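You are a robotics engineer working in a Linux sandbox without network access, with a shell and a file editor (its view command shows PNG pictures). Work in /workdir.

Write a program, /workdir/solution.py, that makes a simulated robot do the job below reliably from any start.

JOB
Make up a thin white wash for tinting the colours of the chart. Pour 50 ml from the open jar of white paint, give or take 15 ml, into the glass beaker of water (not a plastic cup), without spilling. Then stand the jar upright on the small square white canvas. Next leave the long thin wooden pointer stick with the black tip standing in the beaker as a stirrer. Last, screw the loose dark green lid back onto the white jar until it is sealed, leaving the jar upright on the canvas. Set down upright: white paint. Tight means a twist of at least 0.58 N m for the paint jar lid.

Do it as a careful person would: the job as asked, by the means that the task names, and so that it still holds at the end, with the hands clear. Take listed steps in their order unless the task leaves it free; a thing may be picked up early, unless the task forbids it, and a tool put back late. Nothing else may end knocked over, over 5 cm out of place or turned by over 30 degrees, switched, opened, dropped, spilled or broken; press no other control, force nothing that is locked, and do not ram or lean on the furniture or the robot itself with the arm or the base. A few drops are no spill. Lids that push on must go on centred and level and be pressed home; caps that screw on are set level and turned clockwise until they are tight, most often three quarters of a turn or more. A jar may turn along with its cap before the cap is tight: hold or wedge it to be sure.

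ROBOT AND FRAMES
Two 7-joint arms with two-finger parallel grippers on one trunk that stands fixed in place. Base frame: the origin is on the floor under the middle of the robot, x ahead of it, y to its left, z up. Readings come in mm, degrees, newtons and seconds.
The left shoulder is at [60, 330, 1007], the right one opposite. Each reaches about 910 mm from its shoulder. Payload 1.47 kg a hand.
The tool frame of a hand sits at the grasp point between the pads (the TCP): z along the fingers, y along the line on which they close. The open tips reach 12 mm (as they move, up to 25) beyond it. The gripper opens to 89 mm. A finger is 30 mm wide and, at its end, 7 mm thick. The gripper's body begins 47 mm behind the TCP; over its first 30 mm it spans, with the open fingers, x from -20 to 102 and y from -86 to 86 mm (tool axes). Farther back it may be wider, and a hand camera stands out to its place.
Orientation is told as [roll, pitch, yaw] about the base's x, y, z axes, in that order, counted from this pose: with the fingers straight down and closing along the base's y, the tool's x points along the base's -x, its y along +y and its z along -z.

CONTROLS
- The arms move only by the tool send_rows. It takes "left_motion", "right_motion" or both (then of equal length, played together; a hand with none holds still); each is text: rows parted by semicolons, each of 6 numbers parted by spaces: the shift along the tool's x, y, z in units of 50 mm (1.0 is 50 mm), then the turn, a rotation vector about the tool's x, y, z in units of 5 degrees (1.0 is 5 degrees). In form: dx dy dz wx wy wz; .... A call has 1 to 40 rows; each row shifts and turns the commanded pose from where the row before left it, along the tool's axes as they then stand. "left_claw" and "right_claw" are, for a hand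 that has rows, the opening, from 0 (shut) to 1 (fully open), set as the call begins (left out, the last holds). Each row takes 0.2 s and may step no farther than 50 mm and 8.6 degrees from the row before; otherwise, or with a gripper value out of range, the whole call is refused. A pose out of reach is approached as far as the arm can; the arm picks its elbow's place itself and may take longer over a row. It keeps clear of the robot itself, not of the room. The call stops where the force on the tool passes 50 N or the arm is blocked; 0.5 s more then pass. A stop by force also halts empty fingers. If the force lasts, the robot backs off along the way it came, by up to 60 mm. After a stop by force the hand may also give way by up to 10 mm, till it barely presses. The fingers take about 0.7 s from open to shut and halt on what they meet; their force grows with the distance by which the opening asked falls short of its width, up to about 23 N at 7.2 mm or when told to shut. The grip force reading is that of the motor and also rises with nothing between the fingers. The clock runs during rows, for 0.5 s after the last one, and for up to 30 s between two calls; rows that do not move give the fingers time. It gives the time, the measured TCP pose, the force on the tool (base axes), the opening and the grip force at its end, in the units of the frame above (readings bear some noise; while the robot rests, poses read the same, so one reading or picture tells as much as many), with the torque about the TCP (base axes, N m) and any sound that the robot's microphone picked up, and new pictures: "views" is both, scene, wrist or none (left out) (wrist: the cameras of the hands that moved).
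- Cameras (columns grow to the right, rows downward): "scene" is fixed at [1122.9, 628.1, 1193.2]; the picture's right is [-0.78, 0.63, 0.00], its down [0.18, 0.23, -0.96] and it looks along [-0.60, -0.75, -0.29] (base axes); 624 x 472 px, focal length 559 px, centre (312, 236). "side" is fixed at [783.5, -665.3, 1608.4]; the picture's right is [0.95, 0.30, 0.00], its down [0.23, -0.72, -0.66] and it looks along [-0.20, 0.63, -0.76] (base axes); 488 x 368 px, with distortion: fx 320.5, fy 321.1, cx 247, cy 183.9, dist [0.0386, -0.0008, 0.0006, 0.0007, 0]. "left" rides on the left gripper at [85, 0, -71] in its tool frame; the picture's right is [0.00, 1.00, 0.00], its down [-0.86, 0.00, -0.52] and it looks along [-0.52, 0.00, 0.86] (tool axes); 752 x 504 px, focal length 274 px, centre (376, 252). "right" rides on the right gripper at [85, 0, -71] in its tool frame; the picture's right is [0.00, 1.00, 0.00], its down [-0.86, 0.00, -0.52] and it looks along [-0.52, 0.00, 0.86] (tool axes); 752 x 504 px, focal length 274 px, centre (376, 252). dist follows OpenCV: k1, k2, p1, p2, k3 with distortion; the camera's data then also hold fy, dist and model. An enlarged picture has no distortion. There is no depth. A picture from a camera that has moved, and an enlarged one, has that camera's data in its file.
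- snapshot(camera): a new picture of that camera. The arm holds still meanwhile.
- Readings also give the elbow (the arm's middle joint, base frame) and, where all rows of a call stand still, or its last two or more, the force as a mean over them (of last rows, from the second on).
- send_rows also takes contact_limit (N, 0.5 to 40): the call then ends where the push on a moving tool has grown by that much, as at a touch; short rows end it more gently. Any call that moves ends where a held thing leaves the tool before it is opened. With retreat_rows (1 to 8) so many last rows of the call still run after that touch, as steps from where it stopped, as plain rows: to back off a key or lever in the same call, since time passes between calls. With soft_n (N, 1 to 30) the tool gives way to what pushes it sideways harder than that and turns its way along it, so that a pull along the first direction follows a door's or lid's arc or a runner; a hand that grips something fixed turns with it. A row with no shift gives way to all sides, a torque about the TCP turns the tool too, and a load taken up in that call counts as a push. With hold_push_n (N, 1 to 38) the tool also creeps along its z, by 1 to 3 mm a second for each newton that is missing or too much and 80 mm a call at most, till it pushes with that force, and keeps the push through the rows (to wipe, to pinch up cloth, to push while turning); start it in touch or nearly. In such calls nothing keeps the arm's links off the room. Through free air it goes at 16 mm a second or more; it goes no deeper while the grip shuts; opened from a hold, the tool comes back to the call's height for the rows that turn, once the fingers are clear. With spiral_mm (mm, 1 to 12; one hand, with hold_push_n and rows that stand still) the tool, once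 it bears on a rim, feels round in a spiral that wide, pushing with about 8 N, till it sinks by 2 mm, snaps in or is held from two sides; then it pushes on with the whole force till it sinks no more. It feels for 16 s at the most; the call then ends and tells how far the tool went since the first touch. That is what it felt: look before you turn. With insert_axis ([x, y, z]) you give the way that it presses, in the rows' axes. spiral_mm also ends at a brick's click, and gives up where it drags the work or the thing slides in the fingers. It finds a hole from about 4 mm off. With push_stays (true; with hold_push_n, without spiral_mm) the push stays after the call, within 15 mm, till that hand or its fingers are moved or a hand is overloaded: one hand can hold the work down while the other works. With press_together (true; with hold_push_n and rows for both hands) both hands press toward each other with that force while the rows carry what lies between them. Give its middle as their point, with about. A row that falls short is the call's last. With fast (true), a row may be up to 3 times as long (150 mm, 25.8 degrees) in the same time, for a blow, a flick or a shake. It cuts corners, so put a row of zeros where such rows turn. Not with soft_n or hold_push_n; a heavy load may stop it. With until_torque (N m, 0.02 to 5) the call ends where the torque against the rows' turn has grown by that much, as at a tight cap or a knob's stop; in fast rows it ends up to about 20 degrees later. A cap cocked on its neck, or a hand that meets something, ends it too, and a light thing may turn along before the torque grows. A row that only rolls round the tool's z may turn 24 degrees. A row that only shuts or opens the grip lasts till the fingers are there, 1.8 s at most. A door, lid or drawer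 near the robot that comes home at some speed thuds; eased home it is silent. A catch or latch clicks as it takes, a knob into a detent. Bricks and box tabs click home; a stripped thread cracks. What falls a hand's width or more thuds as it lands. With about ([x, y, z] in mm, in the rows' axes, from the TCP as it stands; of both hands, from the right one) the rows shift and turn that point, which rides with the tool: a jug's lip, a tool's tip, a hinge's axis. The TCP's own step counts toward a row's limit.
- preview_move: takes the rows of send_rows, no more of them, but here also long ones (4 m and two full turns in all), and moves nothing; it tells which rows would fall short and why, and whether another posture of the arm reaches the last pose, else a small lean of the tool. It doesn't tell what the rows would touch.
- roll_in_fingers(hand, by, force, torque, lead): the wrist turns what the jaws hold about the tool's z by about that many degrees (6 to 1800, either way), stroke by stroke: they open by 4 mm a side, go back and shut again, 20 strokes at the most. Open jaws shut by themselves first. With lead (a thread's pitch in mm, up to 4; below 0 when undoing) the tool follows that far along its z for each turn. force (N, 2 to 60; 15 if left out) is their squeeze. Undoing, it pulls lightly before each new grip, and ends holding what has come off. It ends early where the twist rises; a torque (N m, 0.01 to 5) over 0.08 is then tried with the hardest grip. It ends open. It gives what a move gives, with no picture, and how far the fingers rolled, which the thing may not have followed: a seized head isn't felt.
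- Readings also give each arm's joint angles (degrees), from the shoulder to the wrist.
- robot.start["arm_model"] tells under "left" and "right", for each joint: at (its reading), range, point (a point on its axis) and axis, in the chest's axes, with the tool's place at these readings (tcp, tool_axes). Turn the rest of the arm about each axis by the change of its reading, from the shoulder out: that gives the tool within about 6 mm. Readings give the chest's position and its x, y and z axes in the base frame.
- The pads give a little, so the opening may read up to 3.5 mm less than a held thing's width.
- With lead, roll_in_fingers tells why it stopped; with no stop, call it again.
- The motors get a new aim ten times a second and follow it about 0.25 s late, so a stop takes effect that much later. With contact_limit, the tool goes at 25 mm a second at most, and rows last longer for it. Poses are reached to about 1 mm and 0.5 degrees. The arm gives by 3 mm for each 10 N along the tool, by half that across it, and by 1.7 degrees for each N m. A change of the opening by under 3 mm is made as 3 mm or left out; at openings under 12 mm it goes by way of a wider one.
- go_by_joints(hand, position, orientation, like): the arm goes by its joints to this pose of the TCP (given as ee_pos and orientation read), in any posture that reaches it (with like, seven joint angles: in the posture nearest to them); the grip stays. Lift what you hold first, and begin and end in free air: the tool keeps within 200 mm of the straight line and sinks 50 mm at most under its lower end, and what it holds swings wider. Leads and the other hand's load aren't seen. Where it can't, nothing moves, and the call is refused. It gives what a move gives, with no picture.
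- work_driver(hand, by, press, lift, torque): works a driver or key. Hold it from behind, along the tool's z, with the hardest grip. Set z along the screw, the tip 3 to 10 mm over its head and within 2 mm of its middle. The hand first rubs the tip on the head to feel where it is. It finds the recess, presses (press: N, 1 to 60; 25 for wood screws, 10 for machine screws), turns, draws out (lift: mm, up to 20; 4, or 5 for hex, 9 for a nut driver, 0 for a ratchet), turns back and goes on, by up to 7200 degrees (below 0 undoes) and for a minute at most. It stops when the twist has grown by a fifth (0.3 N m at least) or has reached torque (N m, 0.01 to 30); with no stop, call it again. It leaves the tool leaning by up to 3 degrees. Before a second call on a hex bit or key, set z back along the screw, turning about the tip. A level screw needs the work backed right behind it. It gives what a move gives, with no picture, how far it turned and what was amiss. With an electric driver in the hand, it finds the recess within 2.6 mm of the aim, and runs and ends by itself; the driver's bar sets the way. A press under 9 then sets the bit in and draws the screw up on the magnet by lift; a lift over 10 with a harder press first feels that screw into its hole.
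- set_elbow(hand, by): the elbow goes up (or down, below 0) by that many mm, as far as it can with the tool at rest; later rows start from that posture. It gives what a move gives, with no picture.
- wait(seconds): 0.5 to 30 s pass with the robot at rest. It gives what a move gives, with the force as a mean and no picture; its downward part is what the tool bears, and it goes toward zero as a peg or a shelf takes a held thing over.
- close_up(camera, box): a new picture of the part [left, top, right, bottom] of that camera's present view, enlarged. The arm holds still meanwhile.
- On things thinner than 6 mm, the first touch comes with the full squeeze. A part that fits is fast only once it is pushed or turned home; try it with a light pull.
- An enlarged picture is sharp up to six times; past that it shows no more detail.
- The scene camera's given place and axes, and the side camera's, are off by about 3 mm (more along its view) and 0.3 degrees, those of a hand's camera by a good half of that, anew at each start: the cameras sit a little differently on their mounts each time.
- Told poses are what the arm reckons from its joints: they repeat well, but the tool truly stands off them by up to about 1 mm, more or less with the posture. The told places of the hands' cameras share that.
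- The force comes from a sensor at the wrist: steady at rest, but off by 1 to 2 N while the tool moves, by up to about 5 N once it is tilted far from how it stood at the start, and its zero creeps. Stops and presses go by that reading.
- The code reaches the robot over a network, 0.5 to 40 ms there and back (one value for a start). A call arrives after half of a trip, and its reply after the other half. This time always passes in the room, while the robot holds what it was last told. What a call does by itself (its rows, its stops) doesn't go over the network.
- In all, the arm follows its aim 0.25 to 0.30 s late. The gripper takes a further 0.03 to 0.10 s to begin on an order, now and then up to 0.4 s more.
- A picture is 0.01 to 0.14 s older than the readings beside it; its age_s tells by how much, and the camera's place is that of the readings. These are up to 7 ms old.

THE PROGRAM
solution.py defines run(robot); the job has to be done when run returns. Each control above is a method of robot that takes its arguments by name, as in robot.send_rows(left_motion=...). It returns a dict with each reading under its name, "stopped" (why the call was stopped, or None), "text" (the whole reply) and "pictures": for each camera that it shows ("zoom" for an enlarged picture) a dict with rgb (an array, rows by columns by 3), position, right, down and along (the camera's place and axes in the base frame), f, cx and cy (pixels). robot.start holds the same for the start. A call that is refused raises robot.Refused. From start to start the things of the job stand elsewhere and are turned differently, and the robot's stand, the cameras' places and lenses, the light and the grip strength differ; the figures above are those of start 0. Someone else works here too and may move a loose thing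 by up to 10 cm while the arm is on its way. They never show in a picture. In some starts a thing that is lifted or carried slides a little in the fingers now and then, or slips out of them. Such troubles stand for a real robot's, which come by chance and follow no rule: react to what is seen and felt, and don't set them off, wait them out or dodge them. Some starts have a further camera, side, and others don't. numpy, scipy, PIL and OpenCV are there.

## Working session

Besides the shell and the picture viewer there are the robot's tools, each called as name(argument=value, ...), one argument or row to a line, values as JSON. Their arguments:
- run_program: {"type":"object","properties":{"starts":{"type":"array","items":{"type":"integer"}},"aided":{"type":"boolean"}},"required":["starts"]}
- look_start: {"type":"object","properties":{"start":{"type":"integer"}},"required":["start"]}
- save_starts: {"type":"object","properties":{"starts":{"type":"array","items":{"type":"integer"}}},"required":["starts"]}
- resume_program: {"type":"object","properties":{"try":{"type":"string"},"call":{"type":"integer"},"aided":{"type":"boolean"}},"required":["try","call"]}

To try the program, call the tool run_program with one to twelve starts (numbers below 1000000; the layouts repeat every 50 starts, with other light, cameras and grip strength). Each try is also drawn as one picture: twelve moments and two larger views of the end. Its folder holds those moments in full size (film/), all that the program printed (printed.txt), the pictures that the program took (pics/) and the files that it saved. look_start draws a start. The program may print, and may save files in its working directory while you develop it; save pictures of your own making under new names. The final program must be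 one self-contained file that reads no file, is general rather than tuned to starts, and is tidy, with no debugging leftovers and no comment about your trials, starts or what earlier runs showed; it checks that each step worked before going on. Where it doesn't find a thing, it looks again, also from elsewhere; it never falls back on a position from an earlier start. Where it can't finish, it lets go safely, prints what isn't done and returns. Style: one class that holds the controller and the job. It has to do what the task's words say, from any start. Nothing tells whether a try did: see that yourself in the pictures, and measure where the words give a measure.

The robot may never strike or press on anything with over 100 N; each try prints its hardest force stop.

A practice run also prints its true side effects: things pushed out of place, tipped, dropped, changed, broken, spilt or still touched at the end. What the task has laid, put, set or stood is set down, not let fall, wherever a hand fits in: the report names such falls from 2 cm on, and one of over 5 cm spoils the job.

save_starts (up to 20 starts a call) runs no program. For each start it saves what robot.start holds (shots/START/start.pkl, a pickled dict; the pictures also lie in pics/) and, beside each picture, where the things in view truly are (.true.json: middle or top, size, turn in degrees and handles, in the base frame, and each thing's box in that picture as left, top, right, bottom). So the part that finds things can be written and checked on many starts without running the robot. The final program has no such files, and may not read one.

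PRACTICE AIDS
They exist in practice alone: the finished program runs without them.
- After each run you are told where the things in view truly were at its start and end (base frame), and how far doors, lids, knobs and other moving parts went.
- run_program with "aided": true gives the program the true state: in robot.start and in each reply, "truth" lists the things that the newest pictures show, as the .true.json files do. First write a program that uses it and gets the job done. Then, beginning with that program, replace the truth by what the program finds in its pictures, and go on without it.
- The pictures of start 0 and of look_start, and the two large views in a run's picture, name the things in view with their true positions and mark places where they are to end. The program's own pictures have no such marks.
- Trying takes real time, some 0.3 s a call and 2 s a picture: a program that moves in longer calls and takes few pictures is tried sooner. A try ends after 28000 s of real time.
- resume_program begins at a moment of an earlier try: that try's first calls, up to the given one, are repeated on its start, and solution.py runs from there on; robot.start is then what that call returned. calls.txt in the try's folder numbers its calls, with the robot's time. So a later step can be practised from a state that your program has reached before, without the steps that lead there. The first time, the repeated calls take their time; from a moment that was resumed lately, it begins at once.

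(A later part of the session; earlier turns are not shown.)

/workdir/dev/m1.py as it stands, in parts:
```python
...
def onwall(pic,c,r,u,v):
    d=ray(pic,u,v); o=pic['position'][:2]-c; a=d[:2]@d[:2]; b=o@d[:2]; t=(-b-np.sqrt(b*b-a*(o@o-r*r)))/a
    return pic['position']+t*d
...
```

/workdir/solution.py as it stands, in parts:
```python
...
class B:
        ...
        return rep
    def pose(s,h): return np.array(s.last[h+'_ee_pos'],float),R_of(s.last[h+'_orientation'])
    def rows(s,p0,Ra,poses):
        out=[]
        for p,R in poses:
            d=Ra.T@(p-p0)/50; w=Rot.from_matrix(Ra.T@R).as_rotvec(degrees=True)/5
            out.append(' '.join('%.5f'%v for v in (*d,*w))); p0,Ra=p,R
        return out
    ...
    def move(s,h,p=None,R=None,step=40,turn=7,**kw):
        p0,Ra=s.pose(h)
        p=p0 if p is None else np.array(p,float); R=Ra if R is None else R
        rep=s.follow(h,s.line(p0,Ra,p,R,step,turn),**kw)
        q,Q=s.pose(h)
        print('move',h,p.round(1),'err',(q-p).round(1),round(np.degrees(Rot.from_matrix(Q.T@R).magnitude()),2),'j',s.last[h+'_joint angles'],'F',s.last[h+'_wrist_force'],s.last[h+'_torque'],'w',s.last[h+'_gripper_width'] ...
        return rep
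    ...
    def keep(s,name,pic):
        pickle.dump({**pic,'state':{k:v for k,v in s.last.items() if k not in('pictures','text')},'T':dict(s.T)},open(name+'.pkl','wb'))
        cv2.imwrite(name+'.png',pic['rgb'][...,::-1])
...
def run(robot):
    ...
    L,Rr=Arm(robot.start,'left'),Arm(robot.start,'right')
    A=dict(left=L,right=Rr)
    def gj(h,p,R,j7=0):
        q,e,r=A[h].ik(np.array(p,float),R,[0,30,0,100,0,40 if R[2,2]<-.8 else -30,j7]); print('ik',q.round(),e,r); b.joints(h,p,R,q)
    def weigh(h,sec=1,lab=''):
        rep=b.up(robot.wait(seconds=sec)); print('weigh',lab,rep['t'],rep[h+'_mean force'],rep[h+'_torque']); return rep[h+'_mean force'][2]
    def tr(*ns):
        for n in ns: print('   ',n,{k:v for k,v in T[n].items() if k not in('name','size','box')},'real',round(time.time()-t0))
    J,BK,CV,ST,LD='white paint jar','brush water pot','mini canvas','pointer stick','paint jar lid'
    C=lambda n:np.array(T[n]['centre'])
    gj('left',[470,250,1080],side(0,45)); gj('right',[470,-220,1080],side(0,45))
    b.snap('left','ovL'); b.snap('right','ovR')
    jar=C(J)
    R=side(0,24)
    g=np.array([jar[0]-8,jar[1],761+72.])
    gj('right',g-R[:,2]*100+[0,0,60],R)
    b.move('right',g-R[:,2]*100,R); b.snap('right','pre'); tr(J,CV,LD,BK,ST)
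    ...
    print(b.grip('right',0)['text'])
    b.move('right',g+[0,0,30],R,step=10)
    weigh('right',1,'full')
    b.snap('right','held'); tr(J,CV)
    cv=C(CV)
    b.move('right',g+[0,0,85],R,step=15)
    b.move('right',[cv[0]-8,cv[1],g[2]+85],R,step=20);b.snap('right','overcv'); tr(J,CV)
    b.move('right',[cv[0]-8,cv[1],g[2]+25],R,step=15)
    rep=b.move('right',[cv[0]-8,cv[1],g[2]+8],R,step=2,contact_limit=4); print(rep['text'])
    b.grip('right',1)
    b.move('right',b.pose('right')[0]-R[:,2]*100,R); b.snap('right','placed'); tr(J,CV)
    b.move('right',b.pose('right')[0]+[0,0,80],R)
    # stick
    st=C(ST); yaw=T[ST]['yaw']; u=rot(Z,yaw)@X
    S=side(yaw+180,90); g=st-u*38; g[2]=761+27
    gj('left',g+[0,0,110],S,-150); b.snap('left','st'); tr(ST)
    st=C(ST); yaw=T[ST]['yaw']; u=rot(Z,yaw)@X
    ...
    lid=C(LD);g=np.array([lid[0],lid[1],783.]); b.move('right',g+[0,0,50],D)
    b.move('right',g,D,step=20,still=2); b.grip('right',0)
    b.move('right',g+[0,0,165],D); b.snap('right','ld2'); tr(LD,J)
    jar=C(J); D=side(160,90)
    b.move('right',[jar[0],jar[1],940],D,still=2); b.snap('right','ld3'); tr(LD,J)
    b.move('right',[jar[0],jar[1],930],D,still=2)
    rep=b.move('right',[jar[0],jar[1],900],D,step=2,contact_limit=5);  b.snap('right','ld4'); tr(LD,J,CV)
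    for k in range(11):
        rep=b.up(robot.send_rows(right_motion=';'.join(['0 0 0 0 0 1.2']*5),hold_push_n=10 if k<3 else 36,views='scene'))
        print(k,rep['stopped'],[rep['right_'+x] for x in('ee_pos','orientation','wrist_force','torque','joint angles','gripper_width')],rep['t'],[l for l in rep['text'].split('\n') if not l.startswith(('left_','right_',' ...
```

```bash
cd /workdir/dev; cat > geo.py <<'E'
"""Makes a thin white wash: pours the paint, stands the jar on the canvas,
puts the stirrer in the beaker and screws the lid on.

Lengths are in mm, angles in degrees, places in the robot's base frame.
"""
import cv2
import numpy as np
from scipy import ndimage, optimize
from scipy.spatial.transform import Rotation

X, Y, Z = np.eye(3)
FINGERS_DOWN = np.diag([-1.0, 1.0, -1.0])

TABLE = 760.5
JAR_HEIGHT, JAR_HALF_WIDTH, NECK_RADIUS, BORE_RADIUS = 126.5, 36.5, 30.4, 28.5
BEAKER_HEIGHT, RIM_RADIUS, WATER_RADIUS = 94.0, 34.5, 32.85
ML_PER_MM = np.pi * WATER_RADIUS ** 2 / 1000
CANVAS_HEIGHT, CANVAS_SIDE = 15.5, 100.0
LID_HEIGHT, LID_RADIUS = 21.0, 34.0
STICK_LENGTH, STICK_RADIUS = 268.0, 3.5


# ---------------------------------------------------------------- geometry

def turn(axis, angle):
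    return Rotation.from_rotvec(np.radians(angle) * np.asarray(axis)).as_matrix()


def toward(heading):
    return turn(Z, heading) @ X


def heading_of(vector):
    return np.degrees(np.arctan2(vector[1], vector[0]))


def wrap(angle, period=360):
    return (angle + period / 2) % period - period / 2


def at_height(point, z):
    return np.array([point[0], point[1], z], float)


def apart(a, b):
    return float(np.hypot(a[0] - b[0], a[1] - b[1]))


def angle_between(axes_a, axes_b):
    return np.degrees(Rotation.from_matrix(axes_a.T @ axes_b).magnitude())


def facing(heading, dip):
    """Tool axes with the fingers along a heading, dipped below level, camera on top."""
    return turn(Z, heading) @ turn(Y, dip) @ np.array([Z, -Y, X]).T


def arm_chain(start, hand):
    model = start["arm_model"][hand]
    chest, origin = np.array(start["chest axes"]).T, np.array(start["chest position"])
    return {"zero": np.array(model["at"]), "limits": np.array(model["range"]),
            "points": np.array(model["point"]) @ chest.T + origin,
            "axes": np.array(model["axis"]) @ chest.T,
            "tcp": chest @ model["tcp"] + origin,
            "tool": chest @ np.array(model["tool_axes"]).T}


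def forward_kinematics(chain, joints):
    """The tool's place and axes, and the place and axis of every joint."""
    turns = Rotation.from_rotvec(chain["axes"] * np.radians(joints - chain["zero"])[:, None])
    rotation, shift, points, axes = np.eye(3), np.zeros(3), [], []
    for point, axis, step in zip(chain["points"], chain["axes"], turns.as_matrix()):
        points.append(rotation @ point + shift)
        axes.append(rotation @ axis)
        shift = shift + rotation @ (point - step @ point)
        rotation = rotation @ step
    return (rotation @ chain["tcp"] + shift, rotation @ chain["tool"],
            np.array(points), np.array(axes))


def inverse_kinematics(chain, place, axes):
    """Joint angles for a tool pose with the elbow up, or None if it is out of reach."""
    arm_heading = heading_of(place - chain["points"][0])
    side = np.sign(chain["axes"][0][2])
    swing = side * wrap(arm_heading - heading_of(np.cross(Z, axes[:, 1])))
    if axes[2, 2] < -0.65:
        joints = np.array([side * arm_heading, 30, 0, 100, 0, 40, swing])
    else:
        joints = np.array([side * arm_heading, 40, 0, 110, swing, -45, 0])
    low, high = chain["limits"][:, 0] + 2, chain["limits"][:, 1] - 2
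    low[3] = 26
    for step in range(90):
        tcp, tool, points, hinges = forward_kinematics(chain, joints)
        error = np.r_[(place - tcp) / 200, Rotation.from_matrix(axes @ tool.T).as_rotvec()]
        if step > 10 and np.linalg.norm(error) < 0.004:
            return joints
        jacobian = np.vstack([np.cross(hinges, tcp - points).T / 200, hinges.T])
        jacobian[:, 2] *= step > 45
        change = jacobian.T @ np.linalg.solve(jacobian @ jacobian.T + 0.002 * np.eye(6), error)
        change *= min(1, 0.25 / (np.abs(change).max() + 1e-9))
        joints = np.clip(joints + np.degrees(change), low, high)
    return None


E
cat > vis0.py <<'E'
# ------------------------------------------------------------------ vision

def project(picture, points):
    """Pixel indices (column, row) of points in the base frame."""
    offset = np.asarray(points, float) - picture["position"]
    depth = np.maximum(offset @ picture["along"], 1e-3)
    x, y = offset @ picture["right"] / depth, offset @ picture["down"] / depth
    if picture.get("dist") is not None:
        k1, k2, p1, p2, k3 = picture["dist"]
        r2 = np.minimum(x * x + y * y, 3.0)
        gain = 1 + r2 * (k1 + r2 * (k2 + r2 * k3))
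        x, y = (x * gain + 2 * p1 * x * y + p2 * (r2 + 2 * x * x),
                y * gain + p1 * (r2 + 2 * y * y) + 2 * p2 * x * y)
    return np.stack([picture["cx"] - 0.5 + picture["f"] * x,
                     picture["cy"] - 0.5 + picture.get("fy", picture["f"]) * y], -1)


def sample(image, pixels):
    flat = np.clip(pixels, -9, 9999).astype(np.float32).reshape(-1, pixels.shape[-2], 2)
    values = cv2.remap(image, flat[..., 0], flat[..., 1], cv2.INTER_LINEAR)
    return values.reshape(pixels.shape[:-1] + image.shape[2:])


def edge_field(rgb, blur, floor):
    """Per pixel, the edge normal as (cos 2a, sin 2a), fading out where the edge is faint."""
    image = cv2.GaussianBlur(np.log(rgb.astype(np.float32) + 25), (0, 0), blur)
    gy, gx = np.gradient(image, axis=(0, 1))
    xx, yy, xy = (gx * gx).mean(-1), (gy * gy).mean(-1), (gx * gy).mean(-1)
    return np.dstack([xx - yy, 2 * xy]) / (xx + yy + floor ** 2)[..., None]


def circle(radius, count=96):
    angles = np.arange(count) * 2 * np.pi / count
    return radius * np.stack([np.cos(angles), np.sin(angles), 0 * angles], -1)


def edge_support(picture, field, outlines):
    """How well edges of the picture run along closed outlines, at each of their points."""
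    pixels = project(picture, outlines)
    along = np.roll(pixels, -1, -2) - np.roll(pixels, 1, -2)
    angle = 2 * np.arctan2(along[..., 0], -along[..., 1])
    found = sample(field, pixels)
    strength = np.linalg.norm(found, axis=-1) + 1e-6
    agreement = (found[..., 0] * np.cos(angle) + found[..., 1] * np.sin(angle)) / strength
    return strength * np.maximum(agreement, 0) ** 6


def grid(*spans):
    """All offsets in a box; each span is (half width, step)."""
    ticks = [np.arange(-half, half + 1e-6, step) for half, step in spans]
    return np.stack(np.meshgrid(*ticks, indexing="ij"), -1).reshape(-1, len(spans))


def fit_outline(picture, field, outline, centre, offsets):
    scores = edge_support(picture, field, (centre + offsets)[:, None] + outline).mean(-1)
    return centre + offsets[np.argmax(scores)], float(scores.max())


def fit_rim(picture, rim):
    scale = picture["f"] / ((rim - picture["position"]) @ picture["along"])
    field = cv2.GaussianBlur(edge_field(picture["rgb"], 1.2, 0.04), (0, 0), 0.8 * scale)
    rim, _ = fit_outline(picture, field, circle(RIM_RADIUS), rim, grid((8, 1.6), (8, 1.6), (6, 1)))
    return fit_outline(picture, field, circle(RIM_RADIUS), rim, grid((2, .5), (2, .5), (1.2, .3)))


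def level_scores(picture, rim, depths):
    field = edge_field(picture["rgb"], 1.5, 0.012)
    rings = (rim + np.outer(depths - BEAKER_HEIGHT, Z))[:, None] + circle(WATER_RADIUS)
    return edge_support(picture, field, rings)


E
cat > lv2.py <<'E'
exec(open('geo.py').read()+open('vis0.py').read())
import pickle
r='../runs/003_start1/'
dep=np.arange(15,80,0.2)
for n in ['w0z','p36z','p76z','p78z','p80z','p82z','p84z','p86z','p88z','w1z']:
    pic=pickle.load(open(r+n+'.pkl','rb')); c=np.array(pic['T']['brush water pot']['centre'])
    rim,s=fit_rim(pic,at_height(c,TABLE+BEAKER_HEIGHT))
    S=level_scores(pic,rim,dep); d=at_height(pic['position']-rim,0); w=circle(1)@d/np.linalg.norm(d)
    o=[]
    for ww in (np.maximum(w,0),np.maximum(-w,0),abs(w)):
        sc=ndimage.gaussian_filter1d(S@ww/ww.sum(),2); k=sc.argmax(); o+=[dep[k],sc[k],sc[abs(dep-dep[k])>3].max()]
    print(n,(rim-c).round(1),round(s,2),np.round(o,2))
E
python3 lv2.py
```

```text
w0z [ 6.5  4.4 41.4] 0.62 [38.    0.63  0.34 38.    0.6   0.37 38.    0.61  0.22]
p36z [ 2.1  0.5 43.2] 0.62 [39.4   0.63  0.27 38.6   0.61  0.35 39.2   0.6   0.27]
p76z [ 1.6  0.  43.5] 0.63 [39.6   0.65  0.27 38.8   0.62  0.37 39.4   0.63  0.29]
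p78z [ 2.1  0.5 43.2] 0.63 [39.4   0.63  0.31 38.6   0.64  0.36 39.2   0.62  0.27]
p80z [ 1.6  0.  43.5] 0.63 [45.2   0.62  0.35 41.2   0.47  0.35 45.2   0.48  0.41]
p82z [ 1.6  0.  43.5] 0.63 [49.2   0.39  0.32 49.    0.47  0.39 49.    0.43  0.32]
p84z [ 0.1 -1.  44.1] 0.62 [55.4   0.42  0.33 49.2   0.52  0.47 54.    0.42  0.32]
p86z [ 0.6 -0.5 43.8] 0.6 [58.    0.47  0.32 58.2   0.4   0.35 58.2   0.43  0.29]
p88z [ 0.6 -0.5 43.8] 0.61 [63.4   0.32  0.32 70.8   0.38  0.34 63.6   0.3   0.26]
w1z [ 2.6  0.5 43.2] 0.6 [6.14e+01 6.40e-01 4.00e-02 6.16e+01 7.50e-01 3.70e-01 6.14e+01 6.90e-01
 2.00e-01]
```

```bash
cd /workdir/dev; cat > e4.py <<'E'
import pickle,time
J,BK,CV,ST,LD='white paint jar','brush water pot','mini canvas','pointer stick','paint jar lid'
class W:
    def __init__(s,robot):
        s.robot=robot; s.state={}; s.T={}; s.f=open('log.txt','w'); s.n=0; s.t0=time.time(); s.calls=-1
        s.note(robot.start)
        st=robot.start
        s.chain={h:arm_chain(st,h) for h in('left','right')}
        s.aim={h:s.pose(h) for h in s.chain}
        s.mount={}
        for h in s.chain:
            p,R=s.pose(h); pic=st['pictures'][h]
            s.mount[h]={**pic,'position':R.T@(pic['position']-p),**{k:R.T@pic[k] for k in('right','down','along')}}
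    def log(s,*a): print('%d %.1f'%(s.calls,s.state['t']),*[np.round(x,2).tolist() if isinstance(x,(np.ndarray,float)) else x for x in a],file=s.f,flush=True)
    def note(s,rep):
        s.state.update(rep); s.calls+=1
        for x in rep.get('truth',[]):
            n=x['name']
            if n in(J,BK,CV,ST,LD):
                if n not in s.T or np.abs(np.subtract(x['centre'],s.T[n]['centre'])).max()>2 and n not in getattr(s,'held',()): s.log('  TRUTH',n,x['centre'],x['yaw'],x['tilt'])
                s.T[n]=x
        ex=[l for l in rep['text'].split('\n') if not l.startswith(('left_','right_','chest','t:','taken','left joints','right joints'))]
        if ex: s.log('  TEXT',[e[:130] for e in ex])
        return rep
    def tr(s,*ns):
        for n in ns: s.log('  tr',n,s.T[n]['centre'],s.T[n]['yaw'],s.T[n]['tilt'])
    def C(s,n): return np.array(s.T[n]['centre'])
    def pose(s,h): return np.array(s.state[h+'_ee_pos'],float),Rotation.from_euler('xyz',s.state[h+'_orientation'],degrees=True).as_matrix()@FINGERS_DOWN
    def follow(s,h,poses,claw=None,rest=0,**kw):
        p,R=s.aim[h]; rows=[]
        for q,Q in poses:
            rows.append(np.r_[R.T@(q-p)/50,Rotation.from_matrix(R.T@Q).as_rotvec(degrees=True)/5]); p,R=q,Q
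        rows+=[np.zeros(6)]*rest
        if claw is not None: kw[h+'_claw']=claw
        for i in range(0,len(rows),40):
            rep=s.note(s.robot.send_rows(**{h+'_motion':';'.join(' '.join('%.5f'%v for v in r) for r in rows[i:i+40])},**kw))
            if rep['stopped']: break
        q,Q=s.pose(h); e=np.linalg.norm(q-p); a=angle_between(Q,R)
        s.aim[h]=(p,R) if not rep['stopped'] and e<4 and a<2 and 'hold_push_n' not in kw else (q,Q)
        s.log('mv',h,q.round(1),'BAD' if (e>4 or a>2) and not rep['stopped'] else '','err',(q-p).round(1),round(a,1),'j',np.round(s.state[h+'_joint angles']).astype(int),'F',s.state[h+'_wrist_force'],s.state[h+'_torque'],'w',s.state[h+'_gripper_width'])
        return rep
    def move(s,h,q=None,Q=None,step=40,tn=7,**kw):
        p,R=s.aim[h]; q=p if q is None else np.array(q,float); Q=R if Q is None else Q
        w=Rotation.from_matrix(R.T@Q).as_rotvec()
        n=int(np.ceil(max(1,np.linalg.norm(q-p)/step,angle_between(R,Q)/tn)))
        k=np.cumsum([1]*n if n<2 or 'contact_limit' in kw else [.3,.7]+[1]*(n-2)+[.7,.3])/n
        return s.follow(h,[(p+(q-p)*u,R@Rotation.from_rotvec(w*u).as_matrix()) for u in k],**kw)
    def travel(s,h,p,R):
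        p=np.array(p,float); q=inverse_kinematics(s.chain[h],p,R)
        kw={} if q is None else dict(like=q.tolist())
        s.note(s.robot.go_by_joints(hand=h,position=p.tolist(),orientation=Rotation.from_matrix(R@FINGERS_DOWN).as_euler('xyz',degrees=True).tolist(),**kw))
        s.aim[h]=(p,R); s.log('travel',h,p,None if q is None else q.round(),s.state[h+'_joint angles'],s.pose(h)[0]-p)
    def grip(s,h,c): s.follow(h,[],claw=c,rest=1); return s.state[h+'_gripper_width']
    def weigh(s,h): return -s.note(s.robot.wait(seconds=0.6))[h+'_mean force'][2]
    def look(s,h,name,c=None,r=0):
        if c is None: pic=s.note(s.robot.snapshot(camera=h))['pictures'][h]
        else:
            p,R=s.pose(h); m=s.mount[h]; l=R.T@(c-p); uv=project(m,l); rr=r*m['f']/((l-m['position'])@m['along'])
            size=m['rgb'].shape[1::-1]
            pic=s.note(s.robot.close_up(camera=h,box=[int(v) for v in np.r_[np.clip(uv-rr,0,size),np.clip(uv+rr,0,size)]]))['pictures']['zoom']
        cv2.imwrite(name+'.png',pic['rgb'][...,::-1])
        pickle.dump({**{k:v for k,v in pic.items() if k!='rgb'},'T':dict(s.T),'t':s.state['t'],'pose':s.pose(h) if h in s.chain else None},open(name+'.pkl','wb'))
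        return pic
    def park(s,h): s.travel(h,[470,250 if h=='left' else -220,1080],facing(0,45))
    def take_jar(s,h,tag):
        R=facing(0,24)
        def g(): return at_height(s.C(J),TABLE+58)-8*X
        s.travel(h,g()-R[:,2]*100+70*Z,R); s.look(h,tag+'a',s.C(J),150)
        s.move(h,g()-R[:,2]*100,R,rest=1); s.look(h,tag+'b',s.C(J),85)
        s.move(h,g()-R[:,2]*90,R)
        s.move(h,g(),R,step=25); s.look(h,tag+'c'); s.tr(J)
        w0=s.weigh(h); s.held=(J,); s.grip(h,0); s.move(h,s.aim[h][0]+25*Z,step=12); w=s.weigh(h)-w0; s.log('WEIGHT',w); s.look(h,tag+'d'); s.tr(J)
        return w
    def jar_pose(s,foot,hd): return foot+58*Z-8*toward(hd),facing(hd,24)
    def put_jar(s,h,foot,hd,tag):
        s.move(h,*s.jar_pose(foot+10*Z,hd),step=20); s.move(h,*s.jar_pose(foot-6*Z,hd),step=2.5,contact_limit=4); s.look(h,tag+'a'); s.tr(J)
        s.grip(h,1); s.held=(); p,R=s.aim[h]; s.move(h,p-100*R[:,2]); s.look(h,tag+'b',foot+63*Z,90); s.move(h,p-100*R[:,2]+70*Z); s.park(h)
    def run(s):
        L,Rr='left','right'; SL,SR=s.chain[L]['points'][0],s.chain[Rr]['points'][0]
        s.park(L); s.park(Rr); s.look(L,'ovL'); s.look(Rr,'ovR')
        s.look(L,'ovLz',np.array([720,220,800.]),200); s.look(Rr,'ovRz',np.array([640,-190,800.]),200)
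        w=s.take_jar(L,'j1'); home=at_height(s.C(J),TABLE)
        s.move(L,s.aim[L][0]+100*Z,step=20)
        bk=s.C(BK); hd=heading_of(bk+70*Y-SL)-6
        s.move(L,*s.jar_pose(at_height(bk,TABLE+125)+[-60,90,0],hd),step=25); s.look(L,'carry'); s.tr(J)
        d=at_height(bk-SR,0); D=np.linalg.norm(d); d/=D; q=SR+d*min(800,D-230)
        s.travel(Rr,at_height(q,980),facing(heading_of(d),25)); s.look(Rr,'bk1',bk,160); bk=s.C(BK); s.look(Rr,'bk2',bk+15*Z,70)
        s.move(Rr,at_height(q,835),facing(heading_of(d),20),rest=2)
        n=toward(hd-80); ax=np.cross(Z,n); lip=n*NECK_RADIUS+(JAR_HEIGHT-58)*Z+8*toward(hd)
        def pp(th):
            Q=turn(ax,th); return at_height(bk,856+np.interp(th,[0,20,30,40,50,60,70,80,90],[145,135,112,92,74,56,36,23,20]))-8*n-Q@lip,Q@facing(hd,24)
        s.move(L,*pp(0),step=20); cur=0
        def tilt(to,rate,rest=0):
            nonlocal cur
            s.follow(L,[pp(t) for t in np.linspace(cur,to,int(np.ceil(abs(to-cur)/rate))+1)[1:]],rest=rest); cur=to
        tilt(79-(w-2.1)*11-13,5); tilt(cur+4,1.5); s.look(L,'tilted'); s.tr(J)
        pic=s.look(Rr,'p00',bk+15*Z,72); rim,sc=fit_rim(pic,at_height(bk,TABLE+BEAKER_HEIGHT)); s.log('rim',rim,sc)
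        wt=np.maximum(circle(1)@-d,0)
        def lev(pic,lo,hi):
            dep=np.arange(lo,hi,0.2); sc=ndimage.gaussian_filter1d(level_scores(pic,rim,dep)@wt/wt.sum(),2); return dep[sc.argmax()],sc.max()
        l0,sc=lev(pic,30,50); l=l0; s.log('LEVEL',0,cur,l0,sc); on=None
        for k in range(1,25):
            v=(l-l0)*ML_PER_MM
            if on is None and v>4: on=cur
            if v>45 or on is not None and cur>on+8: break
            tilt(cur+(2 if on is None else np.clip((48-v)/14,0.3,2)),1,rest=1)
            l,sc=lev(s.look(Rr,'p%02d'%k,bk+15*Z,72),l-1.5,l+10); s.log('LEVEL',k,cur,l,sc,(l-l0)*ML_PER_MM)
        tilt(cur-12,4); l,sc=lev(s.look(Rr,'q0',bk+15*Z,72),l-3,l+10); s.log('LEVEL back',l,sc,(l-l0)*ML_PER_MM)
        tilt(0,6); l,sc=lev(s.look(Rr,'q1',bk+15*Z,72),l0,l0+30); s.log('LEVEL up',l,sc,(l-l0)*ML_PER_MM); s.look(L,'upright'); s.tr(J,BK)
        s.follow(L,[],rest=8); l,sc=lev(s.look(Rr,'q2',bk+15*Z,72),l0,l0+30); s.log('LEVEL final',l,sc,(l-l0)*ML_PER_MM,'real',time.time()-s.t0)
        s.move(Rr,at_height(q-80*d,950)); s.park(Rr); s.look(Rr,'cv0',s.C(CV),150)
        def spot():
            cv=s.C(CV); hd=heading_of(cv-SL); return at_height(cv,776)-toward(hd)*np.clip(apart(cv,SL)-870,0,12),hd
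        foot,hd=spot(); h=L
        if apart(foot,SL)>875:
            s.move(L,*s.jar_pose(home+110*Z,0),step=25); s.put_jar(L,home,0,'put0'); h=Rr; s.take_jar(Rr,'j2'); s.move(h,s.aim[h][0]+55*Z,step=20)
        s.move(h,*s.jar_pose(foot+65*Z-90*toward(hd),hd),step=25,tn=4); s.look(h,'cv1'); s.tr(J); foot,hd=spot()
        s.move(h,*s.jar_pose(foot+65*Z,hd),step=25)
        s.put_jar(h,foot,hd,'put1')
        # stick
        s.look(L,'st0',s.C(ST),200)
        def sg(): yaw=s.T[ST]['yaw']; return at_height(s.C(ST)-toward(yaw)*36,TABLE+28),facing(yaw+180,90)
        g,S=sg(); s.travel(L,g+110*Z,S); s.look(L,'st1'); g,S=sg()
        s.move(L,g+25*Z,S,claw=0.35); s.look(L,'st2'); g,S=sg(); s.move(L,g+12*Z,S); s.move(L,g,S,step=3,contact_limit=5); s.held=(ST,); s.grip(L,0)
        s.move(L,g+60*Z); s.look(L,'st3'); s.tr(ST); up=at_height(g,940); s.move(L,up)
        y0=s.T[ST]['yaw']+180; bk=s.C(BK); hd=heading_of(bk-SL)
        s.follow(L,[(up,facing(y,90)) for y in np.linspace(y0,360+hd,12)[1:]])
        def sp(lean,off,z): Q=facing(hd,lean); return at_height(bk+off*toward(hd),z)-Q@[-170,0,23],Q
        s.move(L,*sp(20,-120,880)); s.look(L,'st4'); s.look(L,'st4z',bk,110); s.tr(ST); bk=s.C(BK)
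        s.move(L,*sp(20,0,880)); s.look(L,'st5'); s.tr(ST)
        s.move(L,*sp(26,-22,775),step=15); s.move(L,*sp(27,-24,761),step=2,contact_limit=2.5); s.look(L,'st6'); s.tr(ST,BK)
        s.grip(L,0.4); s.held=(); p,Q=s.aim[L]; s.move(L,p-120*Q[:,2]); s.grip(L,1); s.look(L,'st7'); s.tr(ST,BK); s.park(L); s.look(L,'st8',bk+70*Z,160); s.tr(ST,BK)
        # lid
        s.look(Rr,'ld0',s.C(LD),150)
        Dn=facing(135,90); lg=lambda:at_height(s.C(LD),783)
        top=at_height(s.C(J),902)
        s.travel(Rr,top+55*Z+20*toward(135),Dn); s.look(Rr,'top0'); s.look(Rr,'top1',top,50); s.tr(J)
        s.move(Rr,lg()+175*Z); s.move(Rr,lg()+55*Z,rest=1); s.look(Rr,'ld1',lg(),70); s.move(Rr,lg()+45*Z)
        s.move(Rr,lg(),step=20); s.held=(LD,); s.grip(Rr,0); s.move(Rr,s.aim[Rr][0]+165*Z); s.look(Rr,'ld2'); s.tr(LD,J)
        top=at_height(s.C(J),902); s.move(Rr,top+45*Z); s.look(Rr,'ld3'); s.tr(LD,J); top=at_height(s.C(J),902); s.move(Rr,top+30*Z)
        s.move(Rr,top-2*Z,step=2.5,contact_limit=5)
        rep=s.note(s.robot.roll_in_fingers(hand=Rr,by=400,force=20,torque=0.07,lead=3)); s.aim[Rr]=s.pose(Rr); s.log('rolled',*s.aim[Rr][:1],s.state['right_orientation'],s.state['right_gripper_width']); s.look(Rr,'ld4'); s.tr(LD,J,CV)
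        s.grip(Rr,1); jar=s.C(J); hd=heading_of(jar-SL); p=at_height(jar,904)
        y0=heading_of(s.aim[Rr][1][:,0])
        s.move(Rr,p+5*Z); s.follow(Rr,[(p+5*Z,facing(y,90)) for y in np.linspace(y0,hd+20,14)[1:]]); s.move(Rr,p); s.grip(Rr,0)
        over=max(0,apart(jar,SL)-910); s.held=(J,LD)
        if over: s.move(Rr,p-over*toward(hd),step=5)
        s.look(Rr,'ld5'); s.tr(LD,J,CV); jar=s.C(J); hl=hd+12; H=facing(hl,14); g=at_height(jar,846)-22*toward(hl)
        s.travel(L,g-110*toward(hd)+70*Z,facing(hl,20)); s.move(L,g-80*H[:,2],H); s.look(L,'hold0'); s.move(L,g,step=15); s.grip(L,0); s.look(L,'hold1'); s.look('scene','hold2'); s.tr(LD,J,CV)
        p,R=s.aim[Rr]
        for k in range(1,13):
            s.move(Rr,p,turn(Z,-4*k)@R,tn=2); s.tr(LD,J)
            if s.state['right_torque'][2]>0.85: break
        s.grip(Rr,1); s.move(Rr,p+45*Z); s.grip(L,1); s.move(L,g-90*H[:,2]); s.look(L,'end'); s.tr(LD,J,CV); s.log('real',time.time()-s.t0)
def run(robot):
    w=W(robot)
    try: w.run()
    except Exception as e:
        import traceback; w.log('EXC',traceback.format_exc()); print(repr(e)[:300])
E
cat geo.py vis0.py e4.py > ../solution.py; cd ..; python3 -c "
import solution as s,pickle,numpy as np,time
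st=pickle.load(open('shots/0/start.pkl','rb'))
for h,p,R in (('left',[470,250,1080],s.facing(0,45)),('right',[470,-220,1080],s.facing(0,45)),('left',[570,140,900],s.facing(188,90)),('right',[720,-370,957],s.facing(135,90)),('left',[620,-100,930],s.facing(0,24)),('right',[610,120,980],s.facing(38,25)),('left',[610,-220,916],s.facing(-33,20)),('left',[686,-302,846],s.facing(-33,14))):
    t=time.time();q=s.inverse_kinematics(s.arm_chain(st,h),np.array(p,float),R); print(h,p,q if q is None else q.round(),time.time()-t)
"
```

```text
left [470, 250, 1080] [ 13. -41.   0. 153. -22.  26.  29.] 0.006995201110839844
right [470, -220, 1080] [ 18. -39.   0. 151. -28.  27.  38.] 0.0035049915313720703
left [570, 140, 900] [  20.   18.    0.  106.   -0.   57. -152.] 0.0020852088928222656
right [720, -370, 957] [  -3.   42.    0.   59.   -0.   79. -138.] 0.001943349838256836
left [620, -100, 930] [ 57.  54.   0.  72.  93. -50. -62.] 0.0020186901092529297
right [610, 120, 980] [ 41.  28.   0. 114.   5. -28.  -3.] 0.0019290447235107422
left [610, -220, 916] [ 54.  51.   0.  89.  36. -34. -24.] 0.001977205276489258
left [686, -302, 846] None 0.014567375183105469
```

```bash
cd /workdir/dev; sed -i 's/apart(jar,SL)-910/apart(jar,SL)-905/; s/hl=hd+12/hl=hd+15/' e4.py; cat geo.py vis0.py e4.py > ../solution.py
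```

```text
(no output)
```

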